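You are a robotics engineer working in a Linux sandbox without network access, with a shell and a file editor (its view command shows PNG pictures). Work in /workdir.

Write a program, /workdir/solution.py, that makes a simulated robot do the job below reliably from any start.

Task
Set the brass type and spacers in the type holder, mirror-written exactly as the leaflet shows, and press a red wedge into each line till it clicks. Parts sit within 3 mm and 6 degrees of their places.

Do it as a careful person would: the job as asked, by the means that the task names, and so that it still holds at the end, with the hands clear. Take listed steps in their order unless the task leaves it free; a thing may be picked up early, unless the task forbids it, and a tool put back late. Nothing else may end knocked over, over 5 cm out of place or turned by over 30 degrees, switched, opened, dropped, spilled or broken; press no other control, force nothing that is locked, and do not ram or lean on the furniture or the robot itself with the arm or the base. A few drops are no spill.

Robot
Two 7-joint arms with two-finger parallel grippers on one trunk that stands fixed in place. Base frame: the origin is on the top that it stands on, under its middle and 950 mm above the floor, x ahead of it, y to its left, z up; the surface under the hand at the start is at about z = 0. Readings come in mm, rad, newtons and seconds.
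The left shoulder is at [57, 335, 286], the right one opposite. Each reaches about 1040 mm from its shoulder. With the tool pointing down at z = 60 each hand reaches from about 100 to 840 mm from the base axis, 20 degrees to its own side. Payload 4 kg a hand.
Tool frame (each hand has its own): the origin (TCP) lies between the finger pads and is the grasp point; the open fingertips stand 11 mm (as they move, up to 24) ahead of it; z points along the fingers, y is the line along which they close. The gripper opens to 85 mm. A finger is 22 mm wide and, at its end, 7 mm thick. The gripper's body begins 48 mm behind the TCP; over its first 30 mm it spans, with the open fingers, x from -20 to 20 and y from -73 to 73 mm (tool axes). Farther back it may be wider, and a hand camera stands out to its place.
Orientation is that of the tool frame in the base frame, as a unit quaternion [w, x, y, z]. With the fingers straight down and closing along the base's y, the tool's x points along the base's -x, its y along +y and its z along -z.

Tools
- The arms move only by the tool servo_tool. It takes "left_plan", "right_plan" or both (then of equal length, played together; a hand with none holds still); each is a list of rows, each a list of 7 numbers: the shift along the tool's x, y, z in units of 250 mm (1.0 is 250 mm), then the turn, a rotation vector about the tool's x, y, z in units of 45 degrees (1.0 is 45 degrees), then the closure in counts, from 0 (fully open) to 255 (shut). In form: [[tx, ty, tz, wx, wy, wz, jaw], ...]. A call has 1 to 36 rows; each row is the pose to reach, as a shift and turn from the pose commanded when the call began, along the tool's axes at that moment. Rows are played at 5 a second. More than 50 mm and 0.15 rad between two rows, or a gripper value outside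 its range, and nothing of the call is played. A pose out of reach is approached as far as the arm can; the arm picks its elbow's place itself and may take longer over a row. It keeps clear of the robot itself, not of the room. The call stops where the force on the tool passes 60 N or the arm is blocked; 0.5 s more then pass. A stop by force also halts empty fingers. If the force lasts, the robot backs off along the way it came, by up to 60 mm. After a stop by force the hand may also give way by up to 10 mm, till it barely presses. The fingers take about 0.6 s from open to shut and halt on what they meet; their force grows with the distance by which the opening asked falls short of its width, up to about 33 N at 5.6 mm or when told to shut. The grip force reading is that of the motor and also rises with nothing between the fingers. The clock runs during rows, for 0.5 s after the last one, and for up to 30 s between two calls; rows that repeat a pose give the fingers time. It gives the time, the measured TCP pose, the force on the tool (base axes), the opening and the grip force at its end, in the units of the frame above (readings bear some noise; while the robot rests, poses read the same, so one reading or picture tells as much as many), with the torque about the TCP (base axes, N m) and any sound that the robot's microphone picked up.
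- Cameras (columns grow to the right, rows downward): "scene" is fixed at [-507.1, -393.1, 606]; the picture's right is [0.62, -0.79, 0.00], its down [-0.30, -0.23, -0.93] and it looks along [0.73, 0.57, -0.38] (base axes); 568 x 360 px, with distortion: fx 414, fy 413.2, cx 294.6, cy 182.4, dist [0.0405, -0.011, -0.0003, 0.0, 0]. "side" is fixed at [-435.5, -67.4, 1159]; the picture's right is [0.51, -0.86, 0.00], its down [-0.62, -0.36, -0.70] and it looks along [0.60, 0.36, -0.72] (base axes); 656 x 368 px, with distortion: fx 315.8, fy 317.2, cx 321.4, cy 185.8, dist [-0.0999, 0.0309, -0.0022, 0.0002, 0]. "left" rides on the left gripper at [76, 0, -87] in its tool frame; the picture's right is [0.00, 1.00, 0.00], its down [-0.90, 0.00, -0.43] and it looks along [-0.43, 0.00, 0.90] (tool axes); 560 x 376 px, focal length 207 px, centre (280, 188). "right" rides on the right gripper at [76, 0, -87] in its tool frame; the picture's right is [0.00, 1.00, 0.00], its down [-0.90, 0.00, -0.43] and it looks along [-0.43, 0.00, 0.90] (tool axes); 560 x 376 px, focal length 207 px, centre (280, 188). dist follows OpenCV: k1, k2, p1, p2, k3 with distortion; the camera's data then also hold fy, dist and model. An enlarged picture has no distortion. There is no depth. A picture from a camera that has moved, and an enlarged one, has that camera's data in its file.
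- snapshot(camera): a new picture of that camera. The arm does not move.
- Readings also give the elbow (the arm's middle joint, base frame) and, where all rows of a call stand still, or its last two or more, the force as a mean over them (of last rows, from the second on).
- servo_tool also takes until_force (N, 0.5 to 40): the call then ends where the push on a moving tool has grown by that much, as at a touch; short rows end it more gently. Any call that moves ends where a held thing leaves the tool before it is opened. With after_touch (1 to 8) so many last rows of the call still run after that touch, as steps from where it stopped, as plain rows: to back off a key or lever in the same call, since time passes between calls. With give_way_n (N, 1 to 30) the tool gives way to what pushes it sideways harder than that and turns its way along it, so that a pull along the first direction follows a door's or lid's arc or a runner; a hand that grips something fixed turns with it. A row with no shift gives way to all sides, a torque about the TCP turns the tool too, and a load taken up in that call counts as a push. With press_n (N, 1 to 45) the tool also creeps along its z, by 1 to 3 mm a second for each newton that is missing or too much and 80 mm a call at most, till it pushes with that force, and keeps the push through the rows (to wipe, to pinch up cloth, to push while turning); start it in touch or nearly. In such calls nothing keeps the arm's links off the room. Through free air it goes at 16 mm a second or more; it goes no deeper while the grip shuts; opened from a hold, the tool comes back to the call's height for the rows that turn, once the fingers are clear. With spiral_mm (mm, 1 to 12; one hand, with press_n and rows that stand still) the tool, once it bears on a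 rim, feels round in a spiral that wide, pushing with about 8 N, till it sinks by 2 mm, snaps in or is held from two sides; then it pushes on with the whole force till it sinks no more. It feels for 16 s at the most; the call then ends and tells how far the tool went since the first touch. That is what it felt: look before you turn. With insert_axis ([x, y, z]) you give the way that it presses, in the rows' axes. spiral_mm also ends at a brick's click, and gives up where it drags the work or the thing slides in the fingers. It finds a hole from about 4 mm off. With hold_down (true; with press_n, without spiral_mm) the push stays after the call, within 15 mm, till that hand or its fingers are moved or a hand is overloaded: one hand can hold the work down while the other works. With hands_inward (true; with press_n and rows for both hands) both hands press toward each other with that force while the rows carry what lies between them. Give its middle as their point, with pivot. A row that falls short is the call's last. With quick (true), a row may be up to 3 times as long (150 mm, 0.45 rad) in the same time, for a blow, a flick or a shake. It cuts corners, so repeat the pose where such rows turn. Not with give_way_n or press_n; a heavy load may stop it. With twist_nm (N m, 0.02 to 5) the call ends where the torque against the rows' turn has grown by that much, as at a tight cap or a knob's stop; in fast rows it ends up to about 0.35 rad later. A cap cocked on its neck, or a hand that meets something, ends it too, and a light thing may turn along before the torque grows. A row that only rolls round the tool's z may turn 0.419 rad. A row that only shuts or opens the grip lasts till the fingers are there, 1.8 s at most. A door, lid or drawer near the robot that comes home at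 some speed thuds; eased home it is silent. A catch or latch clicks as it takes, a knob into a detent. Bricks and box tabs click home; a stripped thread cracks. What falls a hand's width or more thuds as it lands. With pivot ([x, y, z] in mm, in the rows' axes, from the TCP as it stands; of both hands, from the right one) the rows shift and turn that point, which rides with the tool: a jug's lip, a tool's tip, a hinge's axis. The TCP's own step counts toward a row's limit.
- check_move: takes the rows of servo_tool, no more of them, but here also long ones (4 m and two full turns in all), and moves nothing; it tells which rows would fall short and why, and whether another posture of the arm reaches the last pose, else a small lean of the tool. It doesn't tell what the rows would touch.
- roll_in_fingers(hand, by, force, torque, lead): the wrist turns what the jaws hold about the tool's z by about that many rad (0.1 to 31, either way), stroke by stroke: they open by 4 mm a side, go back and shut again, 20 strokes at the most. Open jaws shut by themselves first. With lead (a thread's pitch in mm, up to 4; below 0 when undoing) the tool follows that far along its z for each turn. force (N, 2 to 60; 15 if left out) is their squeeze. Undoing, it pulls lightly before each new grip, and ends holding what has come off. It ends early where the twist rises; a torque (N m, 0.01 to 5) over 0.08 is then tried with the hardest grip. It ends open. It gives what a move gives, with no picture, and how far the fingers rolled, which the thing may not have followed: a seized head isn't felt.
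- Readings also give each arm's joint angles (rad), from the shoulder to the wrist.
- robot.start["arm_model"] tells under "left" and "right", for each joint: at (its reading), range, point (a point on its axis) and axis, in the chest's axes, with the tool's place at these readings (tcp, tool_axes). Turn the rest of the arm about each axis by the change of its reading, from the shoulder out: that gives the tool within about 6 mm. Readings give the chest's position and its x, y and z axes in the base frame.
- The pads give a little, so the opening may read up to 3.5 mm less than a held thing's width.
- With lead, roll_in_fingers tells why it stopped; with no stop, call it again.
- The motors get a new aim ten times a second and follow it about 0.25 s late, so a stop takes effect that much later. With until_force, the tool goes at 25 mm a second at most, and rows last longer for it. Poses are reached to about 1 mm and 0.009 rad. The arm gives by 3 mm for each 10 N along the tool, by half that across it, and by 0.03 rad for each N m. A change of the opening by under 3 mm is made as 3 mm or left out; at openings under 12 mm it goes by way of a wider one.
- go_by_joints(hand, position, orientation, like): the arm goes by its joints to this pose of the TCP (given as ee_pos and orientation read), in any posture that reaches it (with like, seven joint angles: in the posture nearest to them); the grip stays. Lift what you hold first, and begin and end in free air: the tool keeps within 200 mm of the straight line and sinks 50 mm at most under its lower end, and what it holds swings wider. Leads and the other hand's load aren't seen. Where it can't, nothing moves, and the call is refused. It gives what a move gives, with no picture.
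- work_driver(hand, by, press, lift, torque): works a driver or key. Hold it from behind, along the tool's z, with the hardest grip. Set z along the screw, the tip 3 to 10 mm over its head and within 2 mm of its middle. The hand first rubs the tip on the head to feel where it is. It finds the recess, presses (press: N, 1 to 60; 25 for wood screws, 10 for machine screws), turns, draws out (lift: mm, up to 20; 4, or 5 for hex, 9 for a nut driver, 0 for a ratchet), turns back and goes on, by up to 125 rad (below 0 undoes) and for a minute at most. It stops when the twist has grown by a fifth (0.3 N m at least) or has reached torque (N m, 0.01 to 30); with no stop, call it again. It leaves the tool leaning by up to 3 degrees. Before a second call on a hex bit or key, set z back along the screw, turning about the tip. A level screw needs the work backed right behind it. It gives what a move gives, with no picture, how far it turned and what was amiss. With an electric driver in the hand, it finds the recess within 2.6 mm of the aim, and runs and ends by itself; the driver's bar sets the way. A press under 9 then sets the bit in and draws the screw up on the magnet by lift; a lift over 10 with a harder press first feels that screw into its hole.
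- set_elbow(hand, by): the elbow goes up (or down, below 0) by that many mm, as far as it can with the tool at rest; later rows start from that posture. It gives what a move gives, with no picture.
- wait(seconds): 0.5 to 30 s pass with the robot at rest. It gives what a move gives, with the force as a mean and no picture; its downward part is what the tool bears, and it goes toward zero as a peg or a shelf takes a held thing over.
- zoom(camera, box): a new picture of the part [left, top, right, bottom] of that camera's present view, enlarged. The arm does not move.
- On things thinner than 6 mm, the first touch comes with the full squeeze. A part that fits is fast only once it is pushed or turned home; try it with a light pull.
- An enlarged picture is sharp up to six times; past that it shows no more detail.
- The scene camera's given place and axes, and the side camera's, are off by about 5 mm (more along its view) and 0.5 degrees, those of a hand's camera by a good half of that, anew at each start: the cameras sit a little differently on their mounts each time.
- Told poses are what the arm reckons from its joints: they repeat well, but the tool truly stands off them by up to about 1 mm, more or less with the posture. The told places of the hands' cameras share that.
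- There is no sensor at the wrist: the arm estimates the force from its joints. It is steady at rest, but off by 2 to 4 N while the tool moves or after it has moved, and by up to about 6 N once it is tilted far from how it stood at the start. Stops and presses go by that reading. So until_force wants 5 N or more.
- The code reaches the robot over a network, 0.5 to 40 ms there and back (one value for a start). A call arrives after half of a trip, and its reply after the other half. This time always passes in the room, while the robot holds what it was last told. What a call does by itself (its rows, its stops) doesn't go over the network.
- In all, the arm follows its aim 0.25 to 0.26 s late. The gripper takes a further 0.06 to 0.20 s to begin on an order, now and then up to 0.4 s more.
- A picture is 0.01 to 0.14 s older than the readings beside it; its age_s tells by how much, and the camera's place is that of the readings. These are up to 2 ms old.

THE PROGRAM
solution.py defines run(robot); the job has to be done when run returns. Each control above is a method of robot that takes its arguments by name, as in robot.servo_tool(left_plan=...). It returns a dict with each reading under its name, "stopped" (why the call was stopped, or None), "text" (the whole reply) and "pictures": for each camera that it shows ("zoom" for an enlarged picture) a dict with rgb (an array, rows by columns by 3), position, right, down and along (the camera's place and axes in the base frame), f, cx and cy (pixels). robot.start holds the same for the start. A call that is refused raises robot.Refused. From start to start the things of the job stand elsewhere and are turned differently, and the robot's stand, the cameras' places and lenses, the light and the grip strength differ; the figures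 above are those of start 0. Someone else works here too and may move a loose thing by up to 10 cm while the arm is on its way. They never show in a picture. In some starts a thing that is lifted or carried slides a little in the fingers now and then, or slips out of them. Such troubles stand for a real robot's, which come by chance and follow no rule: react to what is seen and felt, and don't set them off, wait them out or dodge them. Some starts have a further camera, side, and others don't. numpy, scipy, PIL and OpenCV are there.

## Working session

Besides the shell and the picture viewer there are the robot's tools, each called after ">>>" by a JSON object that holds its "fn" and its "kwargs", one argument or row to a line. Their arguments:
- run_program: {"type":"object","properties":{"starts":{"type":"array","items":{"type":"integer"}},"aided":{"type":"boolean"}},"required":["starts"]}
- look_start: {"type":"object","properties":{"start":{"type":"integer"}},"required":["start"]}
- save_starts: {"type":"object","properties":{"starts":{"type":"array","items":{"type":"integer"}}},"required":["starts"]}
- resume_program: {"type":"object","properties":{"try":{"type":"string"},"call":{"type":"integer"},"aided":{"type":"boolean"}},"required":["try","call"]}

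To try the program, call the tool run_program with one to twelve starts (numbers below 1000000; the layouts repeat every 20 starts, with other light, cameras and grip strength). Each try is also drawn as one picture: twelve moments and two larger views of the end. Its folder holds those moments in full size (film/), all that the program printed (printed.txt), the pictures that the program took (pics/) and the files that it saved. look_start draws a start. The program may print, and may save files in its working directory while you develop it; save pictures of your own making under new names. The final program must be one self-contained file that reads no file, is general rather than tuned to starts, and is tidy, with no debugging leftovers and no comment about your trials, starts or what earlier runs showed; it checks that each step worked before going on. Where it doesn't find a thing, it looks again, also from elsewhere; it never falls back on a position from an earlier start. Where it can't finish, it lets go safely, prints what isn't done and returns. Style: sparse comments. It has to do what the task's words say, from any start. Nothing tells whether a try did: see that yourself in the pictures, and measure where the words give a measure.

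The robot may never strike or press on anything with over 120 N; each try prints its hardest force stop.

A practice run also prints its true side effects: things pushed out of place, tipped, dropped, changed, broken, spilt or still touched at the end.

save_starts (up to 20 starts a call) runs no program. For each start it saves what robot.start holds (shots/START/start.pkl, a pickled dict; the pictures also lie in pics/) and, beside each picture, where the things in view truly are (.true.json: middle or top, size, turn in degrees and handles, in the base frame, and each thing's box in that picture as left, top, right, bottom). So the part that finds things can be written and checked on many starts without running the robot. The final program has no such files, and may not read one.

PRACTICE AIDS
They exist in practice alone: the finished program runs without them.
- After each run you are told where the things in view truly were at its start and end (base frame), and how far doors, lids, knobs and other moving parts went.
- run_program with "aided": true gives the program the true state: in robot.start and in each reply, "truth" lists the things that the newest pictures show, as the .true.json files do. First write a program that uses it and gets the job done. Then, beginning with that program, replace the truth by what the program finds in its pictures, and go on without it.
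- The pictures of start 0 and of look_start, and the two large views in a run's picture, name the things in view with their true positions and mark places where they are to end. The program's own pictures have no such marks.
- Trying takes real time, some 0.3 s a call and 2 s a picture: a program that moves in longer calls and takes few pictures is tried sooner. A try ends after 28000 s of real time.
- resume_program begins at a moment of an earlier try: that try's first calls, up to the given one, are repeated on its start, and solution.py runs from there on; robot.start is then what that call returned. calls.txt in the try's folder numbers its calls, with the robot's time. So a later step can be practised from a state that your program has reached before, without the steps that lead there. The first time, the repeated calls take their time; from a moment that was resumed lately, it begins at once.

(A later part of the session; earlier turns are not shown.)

```bash
cd /workdir; cat dev/p0.py dev/p1.py
```

```text
"""Sets two lines of brass type in the type holder and locks each with a red wedge."""
from collections import Counter
from contextlib import suppress
from itertools import product

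import cv2
import numpy as np
from scipy.spatial import ConvexHull, cKDTree
from scipy.spatial.transform import Rotation

# The leaflet's lines, from the holder's plain end toward its red strip.
LINES = (("U", "R", "B", "A", "N", "I", "S", "M", "O", "wedge"),
         ("wide", "T", "O", "M", "O", "thin", "2", "wide", "wedge"))
SPARES = ("E", "L")
STOCK = Counter(LINES[0] + LINES[1] + SPARES)

# Width in mm, and the mirrored outline in tenths of a mm with the black on its left.
LETTERS = {
    "U": (16.25, "-67,77 -67,-27 -63,-44 -53,-61 -35,-72 -12,-78 12,-78 35,-72 53,-61 63,-44 67,-27 67,77 36,77 "
                 "35,-26 28,-41 20,-49 8,-53 -8,-53 -20,-49 -28,-41 -35,-26 -36,77"),
    "R": (17.2, "-16,77 -35,73 -49,65 -57,55 -63,41 -63,21 -58,8 -46,-5 -29,-13 -70,-77 -35,-77 0,-18 39,-18 39,-77 "
                "71,-77 71,77 / 39,52 39,7 -10,7 -23,12 -30,23 -30,38 -22,48 -10,52"),
    "B": (16.6, "-11,77 -30,74 -47,67 -57,53 -59,35 -55,19 -41,4 -60,-8 -67,-24 -68,-43 -61,-58 -45,-71 -20,-77 "
                "68,-77 68,77 / 36,-9 36,-52 -10,-52 -26,-50 -35,-38 -36,-23 -29,-14 -17,-9 / "
                "36,53 36,15 -6,15 -20,20 -26,30 -27,42 -19,50 -7,53"),
    "A": (17.8, "-19,77 -75,-77 -44,-77 -30,-38 30,-38 44,-77 75,-77 19,77 / 0,53 21,-12 -21,-12"),
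    "N": (15.05, "-66,77 -66,-77 -29,-77 37,36 37,-77 66,-77 66,77 29,77 -37,-36 -37,77"),
    "I": (8.8, "-16,77 -16,-77 16,-77 16,77"),
    "S": (15.5, "-16,79 -41,74 -55,62 -63,41 -32,36 -23,50 -13,55 7,56 21,51 29,41 26,27 16,20 -34,9 -50,2 -59,-6 "
                "-66,-19 -68,-30 -66,-44 -60,-58 -46,-71 -19,-79 19,-79 46,-70 61,-55 66,-37 37,-32 31,-45 21,-52 "
                "7,-55 -11,-55 -25,-52 -35,-42 -34,-26 -21,-16 27,-5 47,5 56,16 59,28 59,44 55,57 42,71 18,79"),
    "M": (19.2, "-78,77 -78,-77 -50,-77 -50,44 -11,-77 11,-77 50,44 50,-77 78,-77 78,77 36,77 0,-34 -36,77"),
    "O": (18.45, "-15,79 -39,72 -60,56 -73,35 -78,10 -78,-10 -73,-35 -60,-56 -39,-72 -15,-79 15,-79 39,-72 60,-56 "
                 "73,-35 78,-10 78,10 73,35 60,56 39,72 15,79 / 10,53 25,48 36,37 43,22 46,0 43,-22 36,-37 25,-48 "
                 "10,-53 -10,-53 -25,-48 -36,-37 -43,-22 -46,0 -43,22 -36,37 -25,48 -10,53"),
    "T": (14.2, "-65,77 -65,52 -16,52 -16,-77 16,-77 16,52 65,52 65,77"),
    "2": (13.0, "-9,79 -32,73 -44,63 -50,49 -52,36 -50,19 -37,-1 7,-38 16,-53 -54,-53 -54,-78 53,-78 53,-56 45,-41 "
                "27,-20 -9,11 -17,22 -20,34 -18,46 -9,53 5,54 16,47 22,33 52,34 45,57 34,70 16,77"),
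    "E": (13.6, "-58,77 -58,52 31,52 31,13 -51,13 -51,-11 31,-11 31,-52 -62,-52 -62,-77 62,-77 62,77"),
    "L": (12.5, "26,77 26,-52 -58,-52 -58,-77 58,-77 58,77"),
}
BODY, RELIEF, TRAY_FLOOR = 21.0, 1.9, 9.0

EX, EY, EZ = np.eye(3)
QUARTER_TURNS = np.round(Rotation.create_group("O").as_matrix())


def unit(v):
    v = np.asarray(v, float)
    return v / (np.linalg.norm(v, axis=-1, keepdims=True) + 1e-12)


def spin(vector):
    return Rotation.from_rotvec(vector).as_matrix()


def about(axis, degrees):
    return spin(unit(axis) * np.radians(degrees))


def turn_of(R):
    return Rotation.from_matrix(R).as_rotvec()


def squared(R):
    """The same box's axes, renamed so that z points up most."""
    return max(R @ QUARTER_TURNS, key=lambda Q: Q[2, 2])


def angle_of(R):
    return np.degrees(np.linalg.norm(turn_of(R)))


def wrap(degrees):
    return (degrees + 180) % 360 - 180


def bearing(v):
    return np.degrees(np.arctan2(v[1], v[0]))


def grid(xs, ys, z=0.0):
    x, y = np.meshgrid(xs, ys)
    return np.dstack([x, y, np.full(x.shape, float(z))])


class Pose:
    def __init__(self, p=(0, 0, 0), R=np.eye(3)):
        self.p, self.R = np.array(p, float), np.array(R, float)

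    def __call__(self, points):
        return np.asarray(points, float) @ self.R.T + self.p

    def __mul__(self, other):
        return Pose(self(other.p), self.R @ other.R)

    def inv(self):
        return Pose(-self.R.T @ self.p, self.R.T)

    def moved(self, shift, turn=(0, 0, 0)):
        return Pose(self.p + shift, spin(turn) @ self.R)

    @property
    def yaw(self):
        return bearing(self.R[:, 1]) - 90


def strokes(segments, spacing, inset=0.0):
    """Points along (start, end) segments, their directions and the length that each stands for."""
    points, along, lengths = [], [], []
    for a, b in np.asarray(segments, float):
        length = np.linalg.norm(b - a) - 2 * inset
        n = max(1, round(length / spacing))
        points.append(a + (inset + (np.arange(n)[:, None] + 0.5) / n * length) * unit(b - a))
        along += [unit(b - a)] * n
        lengths += [length / n] * n
    return np.vstack(points), np.array(along), np.array(lengths)


def loop(corners):
    return list(zip(corners, np.roll(corners, -1, 0)))


def rectangle(x0, x1, y0, y1, z):
    return np.array([(x0, y0, z), (x1, y0, z), (x1, y1, z), (x0, y1, z)], float)


# ---------------------------------------------------------------- seeing

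LOOSE, RESTING, PINCHED = (10, 10, 5, 0.15, 0.15, 0.3), (10, 10, 0.03, 3e-4, 3e-4, 0.3), (3, 0.2, 3, 0.003, 0.1, 0.003)


class View:
    """A hand camera's picture; mount is the camera's true pose in its told frame."""

    def __init__(self, picture, mount, balance=1.0):
        axes = np.stack([picture[k] for k in ("right", "down", "along")], 1)
        self.told = Pose(picture["position"], Rotation.from_matrix(axes).as_matrix())
        self.pose = self.told * mount
        self.f, self.centre = picture["f"], np.array([picture["cx"], picture["cy"]]) - 0.5
        self.rgb = cv2.GaussianBlur((picture["rgb"] * balance).astype(np.float32), (0, 0), 0.7)
        r, g, b = np.moveaxis(self.rgb, -1, 0)
        chroma = [cv2.GaussianBlur(c, (0, 0), 0.7) for c in (1.8 * (r - g), 1.2 * (g - b))]
        self.tone = np.dstack([0.35 * r + 0.5 * g + 0.15 * b + 20] + chroma)
        self.size = np.array(self.rgb.shape[1::-1])
        self.screens = []

    def pixels(self, points):
        q = (points - self.pose.p) @ self.pose.R
        return self.centre + self.f * q[..., :2] / np.maximum(q[..., 2:], 1.0)

    def pixel_size(self, point):
        return float((point - self.pose.p) @ self.pose.R[:, 2]) / self.f

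    def sees(self, points, screens=()):
        uv = self.pixels(points)
        seen = np.all((uv > 2) & (uv < self.size - 3), -1)
        for pose, half in (*self.screens, *screens):
            eye = (self.pose.p - pose.p) @ pose.R
            rays = (points - self.pose.p) @ pose.R + 1e-9
            a, b = (-half - eye) / rays, (half - eye) / rays
            enter, leave = np.minimum(a, b).max(-1), np.maximum(a, b).min(-1)
            seen &= (enter > leave) | (enter > 0.995)
        return seen

    def sample(self, image, points):
        uv = self.pixels(points).astype(np.float32)
        return cv2.remap(image, uv[..., 0], uv[..., 1], cv2.INTER_LINEAR, borderMode=cv2.BORDER_REPLICATE)

    def find_edges(self, points, along, dark, reach):
        """For each model point: its search direction, the offset (mm) of the edge seen, its strength."""
        normal = unit(np.cross(along, points - self.pose.p))
        pixel = self.pixel_size(points.mean(0))
        step = max(pixel / 2, reach / 10)
        gap = max(1, round(pixel / step))
        count = int(reach / step) + gap + 2
        offsets = np.arange(-count, count + 1) * step
        band = points[:, None] + offsets[:, None] * normal[:, None]
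        profile = sum(self.sample(self.tone, band + k * along[:, None]) for k in (-0.4, 0, 0.4))
        change = (profile[:, 2 * gap:] - profile[:, :-2 * gap]) / profile[..., :1].mean(1, keepdims=True)
        offsets = offsets[gap:-gap]
        side = np.sign(np.sum(normal * dark, 1))[:, None]
        darkening = -side * (change[..., 0] + 0.3 * change[..., 2])
        strength = np.where(side == 0, np.linalg.norm(change, axis=2), np.maximum(darkening, 0))
        inner = strength[:, 1:-1]
        peaks = (inner >= strength[:, :-2]) & (inner > strength[:, 2:])
        merit = peaks * inner / (inner + 0.15) * np.exp(-(offsets[1:-1] / reach) ** 2)
        k, i = merit.argmax(1) + 1, np.arange(len(points))
        a, b, c = strength[i, k - 1], strength[i, k], strength[i, k + 1]
        offset = offsets[k] + step * np.clip(0.5 * (a - c) / np.minimum(a - 2 * b + c, -1e-6), -0.5, 0.5)
        return normal, offset, b * peaks[i, k - 1]


class Shape:
    """A kind of piece about its body's middle: x along the line, y the letter's up, z its face."""

    def __init__(self, name, colour, width, height, glyph="", foot=None):
        self.name, self.colour = name, colour
        self.half = x, y, z = np.array([width, BODY, height]) / 2
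        self.boxes = [(Pose(), self.half)]
        rings = [rectangle(-x, x, -y, y, z), rectangle(-x, x, -y, y, -z)]
        if foot:
            rings[1:] = rectangle(-x, x, -y, y, foot[2] - z), rectangle(-foot[0], foot[0], -foot[1], foot[1], -z)
        self.corners = np.vstack(rings)
        edges = loop(rings[0]) + loop(rings[-1]) + [e for a, b in zip(rings, rings[1:]) for e in zip(a, b)]
        edges += loop(rings[1])[1::2] if foot else []
        self.edges = strokes(edges, 1.5, 0.4)
        planes = ConvexHull(self.corners).equations
        self.normals = planes[:, :3]
        self.borders = np.abs(self.edges[0] @ planes[:, :3].T + planes[:, 3]) < 1e-6
        self.skin = np.vstack([self.edges[0][::2], *(grid(np.linspace(-x, x, 5), np.linspace(-y, y, 5), k * z).reshape(-1, 3)
                                                    for k in (0, 1))])
        flips = [np.eye(3), np.diag([-1, -1, 1]), np.diag([1, -1, -1]), np.diag([-1, 1, -1])]
        self.twins = flips if colour == "grey" else flips[:2 if name in ("O", "I", "N", "wedge") else 1]
        self.glyph = None
        if glyph:
            loops = [np.array([(*map(int, v.split(",")), 10 * z) for v in part.split()]) / 10
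                     for part in glyph.split("/")]
            self.glyph = strokes([e for corners in loops for e in loop(corners)], 1.5)
            self.ink = cv2.fillPoly(np.zeros((300, 300), np.uint8),
                                    [np.int32(c[:, :2] * 10 + 150.5) for c in loops], 1)
            self.face = grid(np.arange(0.4 - x, x - 0.3, 0.5), np.arange(-9, 9.1, 0.5), z).reshape(-1, 3)
            self.corners = np.vstack([self.corners, loops[0] + RELIEF * EZ])
            self.skin = np.vstack([self.skin, self.glyph[0][::2] + RELIEF * EZ])

    def behind_ink(self, points, eye):
        """Whether the raised letter lies between points on the face and the eye."""
        rays = eye - points
        rise = self.half[2] + RELIEF - points[:, 2:]
        spots = points + np.array([0, 0.33, 0.67, 1])[:, None, None] * rays * rise / np.maximum(rays[:, 2:], 5)
        col, row = np.moveaxis(np.clip(spots[..., :2] * 10 + 150.5, 0, 299).astype(int), -1, 0)
        return self.ink[row, col].any(0)

    def outline(self, eye):
        """The edges that show from the eye: points, directions, lengths, dark sides."""
        points, along, lengths = self.edges
        facing = unit(eye - points) @ self.normals.T > 0.04
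        show = (facing & self.borders).any(1)
        if self.glyph is None or unit(eye)[2] < 0.35:
            return points[show], along[show], lengths[show], 0 * along[show]
        show &= (points[:, 2] < self.half[2] - 0.1) | ~self.behind_ink(points, eye)
        marks, ways, spans = self.glyph
        dark = np.cross(EZ, ways)
        raised = np.sum(dark * (eye - marks), 1) > 0
        clear = raised | ~self.behind_ink(marks - 0.5 * dark, eye)
        marks = marks + raised[:, None] * RELIEF * EZ
        return (np.vstack([points[show], marks[clear]]), np.vstack([along[show], ways[clear]]),
                np.r_[lengths[show], spans[clear]], np.vstack([0 * along[show], dark[clear]]))


SHAPES = {name: Shape(name, "brass", width, 21.5, glyph) for name, (width, glyph) in LETTERS.items()}
SHAPES.update(wide=Shape("wide", "grey", 26.9, 20), thin=Shape("thin", "grey", 7.7, 20),
              wedge=Shape("wedge", "red", 12.9, 21.3, foot=(3.85, 9.8, 6.9)))


class Piece:
    def __init__(self, shape, pose):
        self.shape, self.pose = shape, pose
        self.score, self.match, self.views, self.sure = 0.0, 0.0, [], False

    @property
    def name(self):
        return self.shape.name

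    @property
    def corners(self):
        return self.pose(self.shape.corners)

    @property
    def box(self):
        return self.pose, self.shape.half

    @property
    def boxes(self):
        return [(self.pose * pose, half) for pose, half in self.shape.boxes]

    @property
    def bottom(self):
        return self.corners[:, 2].min()

    @property
    def clear(self):
        return self.match > 0.58 or self.score > 80

    @property
    def upright(self):
        return self.pose.R[2, 2] > 0.996

    @property
    def standing(self):
        return self.pose.R[2, 2] > 0.72

    @property
    def lean(self):
        return np.degrees(np.arccos(min(1.0, np.abs(self.pose.R[2]).max())))

    def lying_at(self, spot):
        """The pose in which the piece rests on the table at this spot, on the side that is lowest now."""
        up = squared(self.pose.R)[:, 2]
        R = spin(np.arccos(min(1, up[2])) * unit(np.cross(up, EZ))) @ self.pose.R
        return Pose([*spot[:2], -(self.shape.corners @ R[2]).min()], R)

    def evidence(self, view, reach, screens):
        points, along, lengths, dark = self.shape.outline(self.pose.inv()(view.pose.p))
        points = self.pose(points)
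        normal, offset, strength = view.find_edges(points, along @ self.pose.R.T, dark @ self.pose.R.T, reach)
        if self.shape.colour == "grey":
            # Bare steel mirrors what it stands on, so its edges are faint, the low ones most of all.
            strength, lengths = 1.6 * strength, lengths * np.where(points[:, 2] < self.pose.p[2] - 3, 0.5, 1)
        return points, normal, offset, strength / (strength + 0.07), lengths * view.sees(points, screens)

    def fit(self, views, reaches=(3, 2, 1.2, 0.8, 0.6), screens=(), play=LOOSE, axes=np.eye(3)):
        """Draws the pose onto the edges seen; play says how free it is along and about the axes."""
        start, both = self.pose, np.kron(np.eye(2), axes)
        stiffness = both @ np.diag(np.array(play) ** -2.0) @ both.T
        for reach in reaches:
            A, b = stiffness, -stiffness @ np.r_[self.pose.p - start.p, turn_of(self.pose.R @ start.R.T)]
            for view in views:
                points, normal, offset, clarity, lengths = self.evidence(view, reach, screens)
                weight = lengths * clarity ** 2 / (1 + (2.5 * offset / reach) ** 2) / reach ** 2
                J = np.c_[normal, np.cross(points - self.pose.p, normal)]
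                A, b = A + J.T @ (J * weight[:, None]), b + J.T @ (weight * offset)
            step = np.linalg.solve(A, b)
            self.pose = self.pose.moved(step[:3], step[3:])
        return self.judge(views, screens)

    def judge(self, views, screens=(), across=None):
        """Sets match (the share of the outline seen, or of the part across an axis) and score (to rank guesses by)."""
        found = total = ink = 0.0
        for view in views:
            slack = 0.15 + 0.5 * view.pixel_size(self.pose.p)
            _, normal, offset, clarity, lengths = self.evidence(view, 2 * slack, screens)
            if across is not None:
                lengths = 2 * lengths * (np.abs(normal @ across) > 0.5)
            found += lengths @ (clarity * np.exp(-0.5 * (offset / slack) ** 2))
            total += lengths.sum()
            ink += self.ink_score(view, screens)
        self.match = found / max(total, 40.0)
        self.score = (found - 0.3 * total + ink) / max(len(views), 1)
        return self

    def ink_score(self, view, screens):
        """How well the black in the view agrees with the raised letter."""
        shape, eye = self.shape, self.pose.inv()(view.pose.p)
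        if shape.glyph is None:
            return 0.0
        slant = unit(eye - shape.half[2] * EZ)[2]
        if slant < 0.3:
            points = self.pose(shape.face[shape.behind_ink(shape.face, 1e4 * EZ)] + 0.6 * RELIEF * EZ)
            seen = view.sees(points, [(self.pose, shape.half + 0.3), *screens])
            if seen.sum() < 20:
                return 0.0
            red = view.sample(view.rgb, np.vstack([self.pose.p + 5 * unit(view.pose.p - self.pose.p), points[seen]])[None])[0, :, 0]
            return 30 * (np.mean(red[1:] < 0.25 * red[0] + 18) - 0.5) * min(1, 3 * seen.mean())
        points = self.pose(shape.face)
        seen = view.sees(points, screens)
        if seen.mean() < 0.5:
            return 0.0
        black = shape.behind_ink(shape.face, eye)[seen]
        gold = view.sample(view.rgb, points[None, seen])[0] @ [1, 0, -0.8]
        return 200 * slant * (-unit(black - black.mean()) @ unit(gold - gold.mean()) - 0.55)


def colour_at(views, points):
    samples = [view.sample(view.rgb, points[None])[0][view.sees(points)] for view in views]
    r, g, b = np.vstack(samples + [np.zeros((1, 3))]).mean(0) + 3
    if max(r, g) < 50:
        return "black"
    if r > 2.3 * g:
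        return "red"
    return "brass" if r > 1.45 * b else "grey"


def ridges(view, points):
    """Edges seen on a level grid of points, as thin lines that hold twice their direction."""
    tone = view.sample(view.tone, points)
    dx, dy = (cv2.Sobel(tone, cv2.CV_32F, k, 1 - k) / (8 * tone[..., :1]) for k in (1, 0))
    field = np.dstack([(dx * dx - dy * dy).sum(2), 2 * (dx * dy).sum(2)])
    energy = cv2.GaussianBlur((dx * dx + dy * dy).sum(2), (0, 0), 1.3)
    seen = cv2.erode(view.sees(points).astype(np.float32), np.ones((5, 5)))
    return np.dstack([field / (1.6 * energy + 0.02 ** 2)[..., None] * seen[..., None], seen])


class Slices:
    """Where the views agree on edges, plane by plane, over a patch of the table."""

    STEP, LEVEL = 0.7, 22.0

    def __init__(self, views, centre, half):
        self.centre, self.half = np.array(centre[:2], float), np.array(half, float)
        self.origin = self.centre - self.half - 30
        points = grid(*(a + np.arange(0, 2 * h + 60, self.STEP) for a, h in zip(self.origin, self.half)), self.LEVEL)
        self.views = [view for view in views if view.sees(points[::20, ::20]).any()]
        self.maps = [ridges(view, points) for view in self.views]

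    def agreement(self, points):
        total = np.zeros(points.shape, np.float32)
        x, y, z = np.moveaxis(points, -1, 0).astype(np.float32)
        for view, edges in zip(self.views, self.maps):
            (ex, ey), ez = ((view.pose.p[:2] - self.origin) / self.STEP).tolist(), float(view.pose.p[2])
            scale = (ez - self.LEVEL) / self.STEP / (ez - z)
            total += cv2.remap(edges, ex + (x - float(view.pose.p[0])) * scale,
                               ey + (y - float(view.pose.p[1])) * scale, cv2.INTER_LINEAR)
        return total[..., :2] / np.maximum(total[..., 2:], min(3, len(self.views)))

    def cloud(self, top=72):
        """Points on the edges of whatever stands here, and twice each edge's direction."""
        xs, ys = (np.arange(c - h, c + h) for c, h in zip(self.centre, self.half))
        found = []
        for z in np.arange(0, top, 2.0):
            plane = grid(xs, ys, z)
            field = self.agreement(plane)
            strength = np.hypot(field[..., 0], field[..., 1])
            merit = strength + 3 * cv2.GaussianBlur(np.maximum(strength - 0.4, 0), (0, 0), 2.5)
            found.append([a[strength > 0.55] for a in (plane, field, merit)])
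        points, ways, merit = map(np.concatenate, zip(*found))
        wins, votes = np.zeros((2, len(points)))
        for view in self.views:
            seen = view.sees(points)
            col, row = np.int32(view.pixels(points[seen]) + 0.5).T
            best = np.zeros(view.size[::-1], np.float32)
            np.maximum.at(best, (row, col), merit[seen])
            wins[seen] += merit[seen] > 0.85 * cv2.dilate(best, np.ones((3, 3)))[row, col]
            votes += seen
        sure = (votes >= 3) & (wins > 0.7 * votes)
        return points[sure], unit(ways[sure])

    def faces(self, heights):
        """Level rectangles with one side as long as a body, best first: (score, pose, width)."""
        nx, ny = (self.half / self.STEP).astype(int)
        plane = grid(np.arange(-nx, nx + 1) * self.STEP, np.arange(-ny, ny + 1) * self.STEP)
        end, spans, found = round(BODY / 2 / self.STEP), np.arange(5, 21), []
        for z in heights:
            frame = Pose([*self.centre, z])
            field = cv2.GaussianBlur(self.agreement(frame(plane)), (0, 0), 0.6)
            for angle in range(0, 180, 6):
                R = about(EZ, angle)
                mid = (np.abs(R[:2, :2].T) @ [nx, ny]).astype(int) + 22
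                across = field @ np.float32([np.cos(np.radians(2 * angle)), np.sin(np.radians(2 * angle))])
                across = cv2.warpAffine(across, np.c_[R[:2, :2].T, mid - R[:2, :2].T @ [nx, ny]], tuple(2 * mid))
                stubs = cv2.blur(across, (9, 1))
                rows, cols = np.nonzero(np.maximum(stubs[:-2 * end], stubs[2 * end:]) < -0.17)
                if not len(rows):
                    continue
                rows, cols = rows[:, None] + end, np.clip(cols[:, None], 21, 2 * mid[0] - 22)
                flanks, run = cv2.blur(across, (1, 2 * end - 3)), np.cumsum(across, 1)
                sides = np.stack([flanks[rows, cols + k] for k in (-spans, spans)] + [
                    (run[rows + k, cols - spans] - run[rows + k, cols + spans - 1]) / (2 * spans - 1) for k in (-end, end)])
                score = 0.6 * sides.mean(0) + 0.4 * sides.min(0)
                best, span = score.max(1), spans[score.argmax(1)]
                for i in np.flatnonzero(best > 0.24):
                    at = R @ [cols[i, 0] - mid[0], rows[i, 0] - mid[1], 0] * self.STEP
                    found.append((best[i], frame, at, R, 2 * span[i] * self.STEP))
        kept, spots = [], np.zeros((0, 3))
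        for score, frame, at, R, width in sorted(found, key=lambda f: -f[0]):
            if not (np.linalg.norm(spots - frame(at), axis=1) < 6).any():
                kept.append((score, frame * Pose(at, R), width))
                spots = np.vstack([spots, frame(at)])
        return kept
```

```bash
cd /workdir; cat dev/p2.py; 
```

```text
PATCH = grid(np.arange(-15, 16) * 0.7, np.arange(-15, 16) * 0.7)


def letter_patterns():
    keys, golds, faces = [], [], []
    for name in LETTERS:
        shape = SHAPES[name]
        ink = cv2.GaussianBlur(shape.ink.astype(np.float32), (0, 0), 5)
        for angle in range(0, 360, 10):
            spots = (PATCH @ about(EZ, angle)).reshape(-1, 3)
            face = (np.abs(spots[:, 0]) < shape.half[0] - 0.3) & (np.abs(spots[:, 1]) < 9.8)
            col, row = np.clip(spots[:, :2] * 10 + 150.5, 0, 299).astype(int).T
            keys.append((shape, angle))
            golds.append(unit(face * (ink[row, col][face].mean() - ink[row, col])))
            faces.append(face)
    return keys, np.float32(golds).T, np.float32(faces).T


PATTERNS = letter_patterns()


def read_letters(views, frame):
    """The likeliest letters whose raised faces lie in the frame's plane, near its origin."""
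    keys, golds, faces = PATTERNS
    steps = np.arange(-21, 22) * 0.7
    points = frame(grid(steps, steps))
    patches = [view.sample(view.rgb, points) @ np.float32([1, 0, -0.8])
               for view in views if view.sees(points[6::30, 6::30]).all()]
    if not patches:
        return []
    patch = np.mean([p / (p.std() + 5) for p in patches], 0)
    windows = np.lib.stride_tricks.sliding_window_view(patch, PATCH.shape[:2]).reshape(169, -1)
    spread = np.sqrt(np.maximum(windows ** 2 @ faces - (windows @ faces) ** 2 / faces.sum(0), 1))
    likeness = windows @ golds / spread
    guesses, best = [], likeness.max(0)
    for k in np.argsort(-best)[:12]:
        (shape, angle), at = keys[k], likeness[:, k].argmax()
        if best[k] > max(0.62, best.max() - 0.08) and all(g.shape is not shape for g in guesses):
            middle = [0.7 * (at % 13 - 6), 0.7 * (at // 13 - 6), -RELIEF - shape.half[2]]
            guesses.append(Piece(shape, frame * Pose(middle, about(EZ, angle))))
    return guesses[:2]


def postures(colour):
    """Each way in which a piece of this colour can stand square to a frame, and its half sizes."""
    for shape in SHAPES.values():
        seen = set()
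        for R in QUARTER_TURNS if shape.colour == colour else ():
            key = R.tobytes() if shape.glyph else frozenset(map(tuple, np.round(shape.corners @ R.T, 2)))
            if key not in seen:
                seen.add(key)
                yield shape, R, np.abs(R) @ shape.half


POSTURES = {colour: list(postures(colour)) for colour in ("brass", "grey", "red")}


def off_support(spot, screens):
    """How far a height is from the table, the tray's floor or the top of a box near that spot."""
    tops = [pose.p[2] + half[2] for pose, half in screens if (np.abs(pose.inv()(spot)) < half + 10)[:2].all()]
    return min(abs(spot[2] - z) for z in (0, TRAY_FLOOR, *tops))


def merit(piece, screens=()):
    habit = 6 * (piece.shape.colour == "grey" and abs(piece.pose.R[2, 2]) > 0.72)
    afloat = off_support(np.r_[piece.pose.p[:2], piece.bottom], screens)
    return piece.score + habit - 8 * max(0.0, afloat - 0.8)


def blocks_under(frame, width, colour, screens):
    """Pieces that could have this blank rectangle as their top."""
    afloat = {}

    def misfit(half):
        if half[2] not in afloat:
            afloat[half[2]] = off_support(frame.p - 2 * half[2] * EZ, screens)
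        return abs(2 * half[0] - width) + abs(2 * half[1] - BODY) + 0.7 * afloat[half[2]]

    ranked = sorted((p for p in POSTURES[colour] if not p[0].glyph or p[1][2, 2] < 1), key=lambda p: misfit(p[2]))
    count, limit = {"red": (12, 9), "brass": (1, 6), "grey": (2, 6)}[colour]
    return [Piece(shape, frame * Pose(-half[2] * EZ, R)) for shape, R, half in ranked[:count] if misfit(half) < limit]


def identify(piece, views, screens=()):
    """The best of the pieces and postures that fill about the same box."""
    R = squared(piece.pose.R)
    own = np.abs(R.T @ piece.pose.R) @ piece.shape.half
    top = Pose(piece.pose.p + R[:, 2] * own[2], R)
    rivals = [Piece(shape, top * Pose(-half[2] * EZ, Q)).judge(views, screens)
              for shape, Q, half in POSTURES[piece.shape.colour]
              if (np.abs(half - own) < [0.8, 0.8, 1.1]).all() and not (piece.standing and piece.shape.glyph and Q[2, 2] < 1)]
    rivals.sort(key=lambda rival: -merit(rival, screens))
    rivals = [rival.fit(views, (1.0, 0.6, 0.5), screens) for rival in rivals[:6]]
    best = max([piece] * (piece.name in SHAPES) + rivals, key=lambda rival: merit(rival, screens))
    best.pose.R, best.views = max(best.pose.R @ best.shape.twins, key=lambda R: R[2, 2]), views
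    return best


def overlap(a, b):
    """How deep two boxes reach into each other; below zero, about the gap between them."""
    (A, ha), (B, hb) = a, b
    axes = np.vstack([A.R.T, B.R.T, np.cross(A.R.T[:, None], B.R.T[None]).reshape(9, 3)])
    axes = unit(axes[np.linalg.norm(axes, axis=1) > 0.05])
    return (np.abs(axes @ A.R) @ ha + np.abs(axes @ B.R) @ hb - np.abs(axes @ (A.p - B.p))).min()


def best_of(guesses, views, screens):
    free = (g for g in guesses if all(overlap(g.box, box) < 2 for box in screens))
    piece = max(free, key=lambda g: merit(g, screens), default=None)
    if piece and piece.match > 0.38 and min(piece.score, merit(piece, screens)) > 8:
        return identify(piece, views, screens)


def piece_under(views, frame, width, screens):
    views = [view for view in views if view.sees(frame.p)]
    colour = colour_at(views, frame(grid([-2, 0, 2], [-6, -3, 0, 3, 6]).reshape(-1, 3)))
    guesses = read_letters(views, frame * Pose(0.5 * RELIEF * EZ))
    if colour != "black":
        guesses += blocks_under(frame, width, colour, screens)
    return best_of([g.fit(views, (2.0, 1.2, 0.8), screens) for g in guesses], views, screens)


def box_turns():
    """Orientations that cover every way in which a box can lie."""
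    turns = []
    for lean in np.linspace(0, 90, 8):
        span = 180 if lean == 90 else 360
        for way in np.linspace(0, span, max(1, round(span * np.sin(np.radians(lean)) / 13)), endpoint=False):
            turns += [about(about(EZ, way) @ EX, lean) @ about(EZ, yaw) for yaw in np.arange(14) * 180 / 14]
    return np.array(turns)


TURNS = box_turns()
BLANKS = [Shape("blank", "red", 12, 21.3), SHAPES["thin"], SHAPES["wide"], *(Shape("blank", "brass", w, 21.5) for w in (9, 14, 18))]


def hunt(views, shape, spot, known):
    """Likely poses of a box of the shape's size that lies any way near the spot."""
    step, bins, reach, radius = 1.25, 12, 20, 17
    rank = np.arange(-reach - radius, reach + radius + 0.1, 0.5) * step
    near = np.arange(-15, 15.1, 1.5)
    places = np.vstack([grid(spot[0] + near, spot[1] + near, z).reshape(-1, 3) for z in spot[2] + near[2:-2] if z > 3])
    corners = shape.half * [[x, y, z] for x in (-1, 1) for y in (-1, 1) for z in (-1, 1)]
    points, along, lengths = strokes([(a, b) for a in corners for b in corners if (a < b).sum() == (a != b).sum() == 1], 5)
    sides = np.sign(points) * (np.abs(points) > shape.half - 1e-6)
    total = np.zeros((len(TURNS), len(places)), np.float32)
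    for view in views:
        depth, axis = np.linalg.norm(spot - view.pose.p), unit(spot - view.pose.p)
        right = unit(np.cross(view.pose.R[:, 1], axis))
        frame = Pose(spot, np.c_[right, np.cross(axis, right), axis])

        def cells(local, limit, size=step):
            spots = np.round(local[..., :2] * depth / (depth + local[..., 2:]) / size).astype(int)
            return np.moveaxis(spots.clip(-limit, limit) + limit, -1, 0)[::-1]

        field, explained = ridges(view, frame(grid(rank, rank)))[..., :2], np.zeros((len(rank),) * 2, np.uint8)
        for piece in known:
            edges = piece.pose(piece.shape.outline(piece.pose.inv()(view.pose.p))[0])
            explained[tuple(cells(frame.inv()(edges), len(rank) // 2, step / 2))] = 1
        field *= 1 - cv2.dilate(explained, np.ones((3, 3)))[..., None]
        maps = [np.clip(-field @ np.float32([np.cos(a), np.sin(a)]), 0, 0.8) for a in np.arange(bins) * 2 * np.pi / bins]
        maps = np.array([cv2.GaussianBlur(cv2.dilate(m, np.ones((3, 3))), (0, 0), 1.5)[::2, ::2] for m in maps])
        windows = np.lib.stride_tricks.sliding_window_view(maps - 0.5 * maps.mean(0), (2 * reach + 1,) * 2, (1, 2))
        R = TURNS.transpose(0, 2, 1) @ frame.R
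        (row, col), way = cells(points @ R, radius), along @ R
        kind = np.round(np.arctan2(way[..., 1], way[..., 0]) * bins / np.pi).astype(int) % bins
        weight = np.float32((sides * R[:, None, :, 2] < -0.05).any(2) * lengths * np.linalg.norm(way[..., :2], axis=2))
        score = sum(windows[kind[:, i], row[:, i], col[:, i]] * weight[:, i, None, None] for i in range(len(points)))
        row, col = cells(frame.inv()(places), reach)
        for part in np.array_split(np.arange(len(TURNS)), 10):
            total[part] += score[part][:, row, col] / weight[part].sum(1, keepdims=True)
    found = []
    for k in np.argsort(-total.max(1))[:200]:
        pose = Pose(places[total[k].argmax()], TURNS[k])
        if len(found) < 8 and all(np.linalg.norm(pose.p - other.p) > 4 or np.abs(np.diag(pose.R.T @ other.R)).min() < 0.96
                                  for other in found):
            found.append(pose)
    return found


def tumbled_piece(views, spot, known, screens):
    """A piece that lies near the spot at any slant."""
    views = sorted((view for view in views if view.sees(spot)), key=lambda view: view.pixel_size(spot))[:5]
    colour = colour_at(views, spot + grid([-4, 0, 4], [-4, 0, 4]).reshape(-1, 3))
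    blanks = {"red": BLANKS[:1], "grey": BLANKS[1:3]}.get(colour, BLANKS[2:]) if len(views) > 1 else []
    blocks = [Piece(blank, pose).fit(views, (2.5, 1.8, 1.2, 0.8), screens)
              for blank in blanks for pose in hunt(views, blank, spot, known)]
    guesses = []
    for block in sorted(blocks, key=lambda block: -merit(block, screens))[:2]:
        colour = colour_at(views, block.pose(grid([-2, 0, 2], [-3, 0, 3]).reshape(-1, 3)))
        if colour == "red":
            poses = [(shape, block.pose * Pose(R=Q)) for shape, Q, _ in POSTURES[colour]]
        elif colour == "grey" or block.name == "wide":
            poses = [(SHAPES[name], block.pose * Pose(R=about(EX, roll))) for name in ("wide", "thin") for roll in (0, 90)]
        else:
            poses = [(Shape("blank", "brass", width, 21.5), block.pose) for width in (8.8, 13, 14.5, 16, 17.5, 19)]
        guesses += [Piece(shape, pose).fit(views, (2.0, 1.2, 0.8, 0.6), screens) for shape, pose in poses if colour != "black"]
    return best_of(guesses, views, screens)


def apart(pieces, screens=()):
    kept = []
    for piece in sorted(pieces, key=lambda piece: -merit(piece, screens) - 10 * piece.sure):
        if all(overlap(piece.box, other.box) < 2 for other in kept):
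            kept.append(piece)
    return kept


def outside(points, boxes, margin):
    keep = np.ones(len(points), bool)
    for pose, half in boxes:
        keep &= (np.abs(pose.inv()(points)) > half + margin).any(1)
    return keep


def corners_in(points, ways):
    """For each edge point, how much edge crosses its direction nearby."""
    pairs = cKDTree(points * [1, 1, 1.3]).query_pairs(9, output_type="ndarray")
    across = np.sum(ways[pairs[:, 0]] * ways[pairs[:, 1]], 1) < -0.5
    return np.bincount(pairs[across].ravel(), minlength=len(points))


def find_pieces(views, centre, half, fixed=(), known=(), hints=(), top=37):
    """The pieces that the views show on a patch of the table, and edge points of other things."""
    screens = [box for thing in fixed for box in thing.boxes]
    slices, found = Slices(views, centre, half), list(known)
    faces, (points, ways) = slices.faces(np.arange(7.5, top, 1.5)), slices.cloud()
    del slices
    for _, frame, width in faces:
        fresh = all(not p.clear or np.linalg.norm(p.pose.p[:2] - frame.p[:2]) > 11 for p in found)
        if fresh and outside(frame.p[None], screens, 3)[0] and off_support(frame.p - 17 * EZ, screens) < 12:
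            found += filter(None, [piece_under(views, frame, width, screens)])
    found = apart(found, screens)
    clear = [piece for piece in found if piece.clear]
    solid = [(p.pose, p.shape.half + [0, 0, 20 * p.upright]) for p in clear]
    left = outside(points, [*solid, *screens], 3.5) & (points[:, 2] > 17)
    left &= (points[:, 2] < 38) | (points[:, 2] < top) & ~outside(points, screens, [10, 10, 30])
    spots, weights, hints = points[left], corners_in(points[left], ways[left]), list(hints)
    while len(spots) and weights.max() > 7:
        near = np.linalg.norm(spots[:, :2] - spots[weights.argmax(), :2], axis=1) < 24
        hints.append(np.average(spots[near], 0, weights[near] + 1) - 6 * EZ)
        spots, weights = spots[~near], weights[~near]
    for spot in hints:
        if all(not p.clear or np.linalg.norm(p.pose.p[:2] - spot[:2]) > 9 for p in found):
            piece = tumbled_piece(views, spot, [*clear, *fixed], screens)
            found += [piece] if piece and merit(piece, screens) > 16 else []
    return apart(found, screens), (points, ways)
```

```bash
cd /workdir; cat dev/p3.py; 
```

```text
class Holder:
    """The holder and the pieces set in it, about its base's middle: x toward the plain end, y toward the first line."""

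    name, colour, glyph, half = "holder", None, None, np.array([92.5, 44, 12.5])
    TOP, FLOOR, END, LANES, LANE = 25.0, 16.0, 80.5, (24.0, -24.0), 10.8

    def __init__(self):
        self.lines = [], []
        self.channels = [rectangle(-self.END, self.END, y - self.LANE, y + self.LANE, self.TOP) for y in self.LANES]
        self.strip = rectangle(-89.6, -82.75, -38, 38, self.TOP)
        self.corners = np.vstack([rectangle(-92.5, 92.5, -44, 44, z) for z in (0, self.TOP)])
        rims = strokes([e for corners in self.channels for e in loop(corners)], 2.0, 1.0)
        paint = strokes(loop(self.strip), 2.0, 1.0)
        self.marks = (*(np.concatenate(pair) for pair in zip(rims, paint)), np.vstack([np.cross(EZ, rims[1]), 0 * paint[1]]))
        walls = [(0, 0, 92.5, 13.2), (0, 39.4, 92.5, 4.6), (0, -39.4, 92.5, 4.6), (86.5, 0, 6, 44), (-86.5, 0, 6, 44)]
        self.frame = [(Pose([x, y, self.TOP / 2]), np.array([a, b, self.TOP / 2])) for x, y, a, b in walls]
        self.frame.append((Pose([0, 0, self.FLOOR / 2]), np.array([92.5, 44, self.FLOOR / 2])))

    @property
    def pieces(self):
        return [*self.lines[0], *self.lines[1]]

    @property
    def boxes(self):
        return self.frame + [piece.box for piece in self.pieces]

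    @property
    def skin(self):
        top = grid(np.linspace(-92, 92, 47), np.linspace(-43, 43, 23), self.TOP).reshape(-1, 3)
        top[(np.abs(top[:, 0]) < self.END) & (np.abs(np.abs(top[:, 1]) - self.LANES[0]) < self.LANE), 2] = self.FLOOR
        return np.vstack([top, self.marks[0]] + [piece.pose(piece.shape.skin) for piece in self.pieces])

    def filled_to(self, line):
        return min((piece.pose.p[0] - piece.shape.half[0] for piece in self.lines[line]), default=99)

    def outline(self, eye):
        points, bare = self.marks[0], np.ones(len(self.marks[0]), bool)
        for line, y in enumerate(self.LANES):
            end = self.filled_to(line) - 4
            bare &= (np.abs(points[:, 1] - y) > 12) | (points[:, 0] < max(end, -82))
        parts = [[part[bare] for part in self.marks]]
        for piece in self.pieces:
            points, along, lengths, dark = piece.shape.outline(eye - piece.pose.p)
            top = points[:, 2] > piece.shape.half[2] - 0.1
            parts.append([points[top] + piece.pose.p, along[top], 0.25 * lengths[top], dark[top]])
        return [np.concatenate(part) for part in zip(*parts)]

    def slot(self, shape, line):
        """Where the line's next piece goes."""
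        start = min(self.END, self.filled_to(line))
        x = (start - self.END) / 2 if shape.name == "wedge" else start - shape.half[0]
        return Pose([x, self.LANES[line], self.FLOOR + shape.half[2]])

    def slack(self, line):
        """By how much the line could be pushed together."""
        return max(0.0, self.END - sum(2 * piece.shape.half[0] for piece in self.lines[line]) - self.filled_to(line))

    def add(self, shape, line, x):
        """Notes a piece as set at x, and those before it as pushed along by it."""
        pieces = self.lines[line]
        pieces.append(Piece(shape, Pose([x, self.LANES[line], self.FLOOR + shape.half[2]])))
        pieces[-1].sure = True
        widths = np.array([2 * piece.shape.half[0] for piece in pieces])
        packed = self.END - np.cumsum(widths) + widths / 2
        gaps = np.clip(packed - [piece.pose.p[0] for piece in pieces], 0, None)
        for piece, x in zip(pieces, packed - np.minimum.accumulate(gaps[::-1])[::-1]):
            piece.pose.p[0] = x


def spot_holder(holder, view, centre, half, yaws=range(0, 360, 4)):
    """The holder's rough pose and likeness, from a top view of it with the pieces set so far."""
    step = 2.0
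    drawing = np.full((97, 97, 3), 130, np.float32)
    paints = [(c, (30, 30, 30)) for c in holder.channels] + [(holder.strip, (150, 25, 25))]
    for piece in holder.pieces:
        paints.append((piece.corners[:4], {"brass": (125, 95, 45), "grey": (140, 140, 140), "red": (150, 25, 25)}[piece.shape.colour]))
    for corners, colour in paints:
        cv2.fillPoly(drawing, [np.int32(16 * (corners[:, :2] / step + 48))], colour, shift=4)
    mask = cv2.fillPoly(np.zeros((97, 97), np.float32), [np.int32(holder.corners[:4, :2] / step + 48)], 1)
    xs, ys = (np.arange(c - h - 96, c + h + 97, step) for c, h in zip(centre, half))
    points = grid(xs, ys, holder.TOP)
    mix = np.float32([[0.3, 0.5, 0.2], [1.5, -1.5, 0]])
    photo = cv2.transform(np.where(view.sees(points)[..., None], view.sample(view.rgb, points), np.float32(100)), mix)
    drawing = cv2.GaussianBlur(cv2.transform(drawing, mix), (0, 0), 0.8)
    best = (-1.0, None)
    for yaw in yaws:
        turn = cv2.getRotationMatrix2D((48, 48), -yaw, 1)
        pattern, where = cv2.warpAffine(drawing, turn, (97, 97)), np.round(cv2.warpAffine(mask, turn, (97, 97)))
        likeness = np.nan_to_num(cv2.matchTemplate(photo, pattern, cv2.TM_CCOEFF_NORMED, mask=where), posinf=0, neginf=0)
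        row, col = np.unravel_index(np.where(likeness <= 1, likeness, 0).argmax(), likeness.shape)
        if likeness[row, col] > best[0]:
            best = likeness[row, col], Pose([xs[col + 48], ys[row + 48], 0], about(EZ, yaw))
    return best


def calibrate(views, holder):
    """Finds how the camera truly sits on the hand, and the holder's pose, from views all round it."""
    spots = [spot_holder(holder.shape, view, holder.pose.p[:2], (20, 20), [holder.pose.yaw])[1].p for view in views]
    A = np.vstack([np.c_[np.eye(2), -view.told.R[:2, :2]] for view in views])
    rough = np.linalg.lstsq(A, np.concatenate([spot[:2] for spot in spots]), rcond=None)[0]
    holder.pose, mount = Pose([*rough[:2], 0], about(EZ, holder.pose.yaw)), Pose([*rough[2:], 0])
    stiffness = np.array([4, 4, 6, 0.008, 0.008, 0.008, 1e3, 1e3, 0.1, 0.002, 0.002, 1e3]) ** -2.0
    for reach in (4, 4, 3, 2, 1.2, 0.8, 0.6, 0.6):
        state = np.r_[mount.p, turn_of(mount.R), holder.pose.p * EZ, np.cross(EZ, holder.pose.R[:, 2])]
        A, b = np.diag(stiffness), -stiffness * state
        for view in views:
            view.pose = view.told * mount
            points, normal, offset, clarity, lengths = holder.evidence(view, reach, ())
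            weight = lengths * clarity ** 2 / (1 + (2 * offset / reach) ** 2)
            J = np.c_[-normal @ view.pose.R, -np.cross(points - view.pose.p, normal) @ view.pose.R,
                      normal, np.cross(points - holder.pose.p, normal)]
            A, b = A + J.T @ (J * weight[:, None]), b + J.T @ (weight * offset)
        step = np.linalg.solve(A, b).reshape(4, 3)
        mount, holder.pose = mount * Pose(step[0], spin(step[1])), holder.pose.moved(step[2], step[3])
    for view in views:
        view.pose = view.told * mount
    holder.judge(views)
    return mount


# ---------------------------------------------------------------- moving

DOWN = np.diag([-1.0, 1.0, -1.0])
TIP, WRIST, UPPER_ARM, FOREARM = 24.0, 333.5, 420.8, 314.3
FINGER = (11, 0, 7.5, 0, 24), (7, 0, 13.5, 7, 24), (11, 0, 15, 24, 40), (14, 4, 34, 40, 58), (20, -4, 48, 58, 72)
CAMERA = Pose([76, 0, -87 - TIP], np.array([[0, 1, 0], [-0.902, 0, -0.432], [-0.432, 0, 0.902]]).T)


def hand_at(p, yaw, tilt=0.0):
    """A fingertip pose; yaw 0 has the camera toward the robot, and a tilt above 0 raises the camera."""
    return Pose(p, about(EZ, yaw) @ DOWN @ about(EY, tilt))


def hand_boxes(gap):
    """The fingers, their links, the gripper's body, the wrist and the camera about the fingertips' middle."""
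    parts = [(0, side * (gap + inner + outer) / 2, x, (outer - inner) / 2, low, high) for side in (-1, 1)
             for x, inner, outer, low, high in FINGER]
    parts += [(0, 0, 22, 70, 72, 102), (0, 0, 48, 48, 102, 380), (50, 0, 50, 50, 98, 160)]
    return [(Pose([x, y, -(low + high) / 2]), np.array([wide, deep, (high - low) / 2])) for x, y, wide, deep, low, high in parts]


class Arm:
    """One arm; its poses are those of the point between the fingertips."""

    def __init__(self, robot, side):
        self.robot, self.side = robot, side
        self.sign = 1 if side == "left" else -1
        self.shoulder = np.array([57.0, 335 * self.sign, 286])
        self.lens = robot.start["pictures"][side]
        self.mount, self.balance, self.jaw, self.clicked, self.trail = Pose(), 1.0, 0, False, []
        self.note(robot.start)

    def note(self, reply, aim=None):
        """Takes in the readings, and keeps track of the pose commanded, from which rows count."""
        w, x, y, z = reply[self.side + "_orientation"]
        self.pose = Pose(reply[self.side + "_ee_pos"], Rotation.from_quat([x, y, z, w]).as_matrix()) * Pose(TIP * EZ)
        if aim is None or reply["stopped"] or self.miss(aim) > 3:
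            aim = self.pose
        self.aim = aim.moved(0.15 * (self.pose.p - aim.p), 0.15 * turn_of(self.pose.R @ aim.R.T))
        self.gap, self.joints = reply[self.side + "_grip_width"], np.degrees(reply[self.side + "_joint angles"])
        self.elbow, self.stopped = reply[self.side + "_elbow"], reply.get("stopped")
        self.listen(reply)
        self.force = np.array(reply[self.side + "_ft_force"])

    def listen(self, reply):
        sounds = [line for line in reply.get("text", "").splitlines() if line.startswith("heard")]
        self.clicked |= any("snap" in sound or "click" in sound for sound in sounds)

    def twist(self, pose):
        """How far the hand is wound up from the end of its last joint's travel, in degrees."""
        return self.sign * (pose.yaw - bearing(pose(-WRIST * EZ) - self.shoulder)) % 360

    def highest_elbow(self, pose):
        arm = pose(-WRIST * EZ) - self.shoulder
        span, way = np.linalg.norm(arm), unit(arm)
        ahead = min((UPPER_ARM ** 2 - FOREARM ** 2 + span ** 2) / (2 * span), UPPER_ARM)
        return self.shoulder + ahead * way + np.sqrt(UPPER_ARM ** 2 - ahead ** 2) * unit(EZ - way[2] * way)

    def strain(self, pose, spare=0.0):
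        """How awkward a pose is for the arm; endless if it is out of reach."""
        wrist = pose(-WRIST * EZ)
        forearm = unit(wrist - self.highest_elbow(pose))
        hinge = unit(np.cross(forearm, pose.R[:, 2]))
        bend, swivel = np.degrees(np.arccos(np.clip([forearm @ pose.R[:, 2], hinge @ unit(np.cross(EZ, forearm))], -1, 1)))
        simple = 180 - self.twist(pose)
        roll = max(abs(simple), abs(simple + wrap(self.sign * (bearing(hinge @ pose.R * [1, -1, 0]) - 90) - simple)))
        if not 250 + spare < np.linalg.norm(wrist - self.shoulder) < 724 - spare or bend > 107 or roll > 166:
            return np.inf
        return 0.08 * max(0, roll - 90) + 0.2 * max(0, roll - 140) + 0.5 * max(0, 22 - bend) + 0.3 * max(0, swivel - 80)

    def reaches(self, pose, spare=0.0):
        return self.strain(pose, spare) < np.inf

    def pointing_down(self, pose, p):
        """The upright pose at p in which the last joint is wound as far as in this pose."""
        return hand_at(p, bearing(p - self.shoulder) + self.sign * self.twist(pose))

    def route(self, goal, height):
        """Corners of a level way to above the goal; a leaning hand is righted before it turns, lest the wrist flip."""
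        a, b = (Pose([*pose.p[:2], height], pose.R) for pose in (self.pose, goal))
        if abs(self.twist(a) - self.twist(b)) < 25 or max(a.R[2, 2], b.R[2, 2]) < -0.95:
            return [a, b]
        return [a, self.pointing_down(a, 0.75 * a.p + 0.25 * b.p), self.pointing_down(b, 0.25 * a.p + 0.75 * b.p), b]

    def path(self, goals, step, start=None):
        """Poses along straight lines through the goals, turning the way that the last joint allows."""
        at, path = start or self.aim, []
        wound = self.twist(at)
        wound += 360 * round((180 - self.joints[6] - wound) / 360)
        for goal in goals:
            swing = wrap(bearing(goal(-WRIST * EZ) - self.shoulder) - bearing(at(-WRIST * EZ) - self.shoulder))
            shortest = wrap(self.twist(goal) - wound)
            end = wound + shortest if abs(shortest) < 25 or self.wrist_flipped else self.twist(goal)
            turn = self.sign * (end - wound) + swing
            a, b = (turn_of(about(EZ, -pose.yaw) @ pose.R @ DOWN) for pose in (at, goal))
            angle = np.hypot(np.radians(turn), np.linalg.norm(b - a))
            n = int(max((np.linalg.norm(goal.p - at.p) + TIP * np.linalg.norm(b - a)) / step, angle / 0.135)) + 1
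            path += [Pose(at.p + k * (goal.p - at.p), about(EZ, at.yaw + k * turn) @ spin(a + k * (b - a)) @ DOWN)
                     for k in np.arange(1, n + 1) / n]
            at, wound = goal, end
        return path

    def move(self, *goals, gap=None, step=40.0, rest=0, **options):
        """Goes through the goals; tells whether it went all the way."""
        if gap is not None:
            self.jaw = float(np.clip(255 * (1 - gap / 85.2), 0, 255))
        path = self.path(goals, step) or [self.aim]
        self.trail = [self.aim, *path]
        path += path[-1:] * rest
        while path:
            origin, rows = (self.aim * Pose(-TIP * EZ)).inv(), []
            while path and len(rows) < 36:
                row = origin * path[0] * Pose(-TIP * EZ)
                if angle_of(row.R) > 170:
                    break
                rows.append([*map(float, row.p / 250), *map(float, turn_of(row.R) / (np.pi / 4)), self.jaw])
                aim = path.pop(0)
            self.note(self.robot.servo_tool(**{self.side + "_plan": rows}, **options), aim)
            if self.stopped or self.miss(aim) > 6 and "press_n" not in options:
                return False
        return True

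    def way_back(self):
        """The poses of the last move, from where it got to back to where it began."""
        return self.trail[np.argmin([self.miss(pose) for pose in self.trail])::-1]

    def miss(self, goal):
        return np.linalg.norm(goal.p - self.pose.p) + 0.5 * angle_of(goal.R @ self.pose.R.T)

    @property
    def wrist_flipped(self):
        return abs(self.joints[4]) > 90 and self.joints[5] < 0

    def raise_elbow(self):
        if self.highest_elbow(self.pose)[2] - self.elbow[2] > 45:
            with suppress(self.robot.Refused):
                self.note(self.robot.set_elbow(hand=self.side, by=200))

    def unwind(self, goal):
        """Goes by the joints to a goal in free air, into the plain posture with the elbow up."""
        tcp = goal * Pose(-TIP * EZ)
        x, y, z, w = Rotation.from_matrix(tcp.R).as_quat().tolist()
        like = np.radians([-bearing(tcp.p - self.shoulder), 10, 0, 95, 0, 75, 180 - self.twist(goal)])
        with suppress(self.robot.Refused):
            self.note(self.robot.go_by_joints(hand=self.side, position=tcp.p.tolist(), orientation=[w, x, y, z], like=like.tolist()))

    def picture(self, points):
        """An enlarged view that takes in the points."""
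        size = np.array(self.lens["rgb"].shape[1::-1])
        q = (self.pose * CAMERA * self.mount).inv()(points)
        uv = [self.lens["cx"], self.lens["cy"]] + self.lens["f"] * q[:, :2] / np.maximum(q[:, 2:], 1)
        low, high = np.clip(uv.min(0), 0, size), np.clip(uv.max(0), 0, size)
        half = max(*(high - low) / size, 1 / 6) * size / 2
        mid = np.clip((low + high) / 2, half, size - half)
        reply = self.robot.zoom(camera=self.side, box=[*map(float, mid - half), *map(float, mid + half)])
        self.listen(reply)
        view = View(reply["pictures"]["zoom"], self.mount, self.balance)
        hand = self.pose * Pose((TIP - np.interp(self.gap, [22, 45, 85], [24, 22, 11])) * -EZ)
        view.screens = [(hand * pose, half + 1) for pose, half in hand_boxes(self.gap)[:2 * len(FINGER)]]
        return view
```

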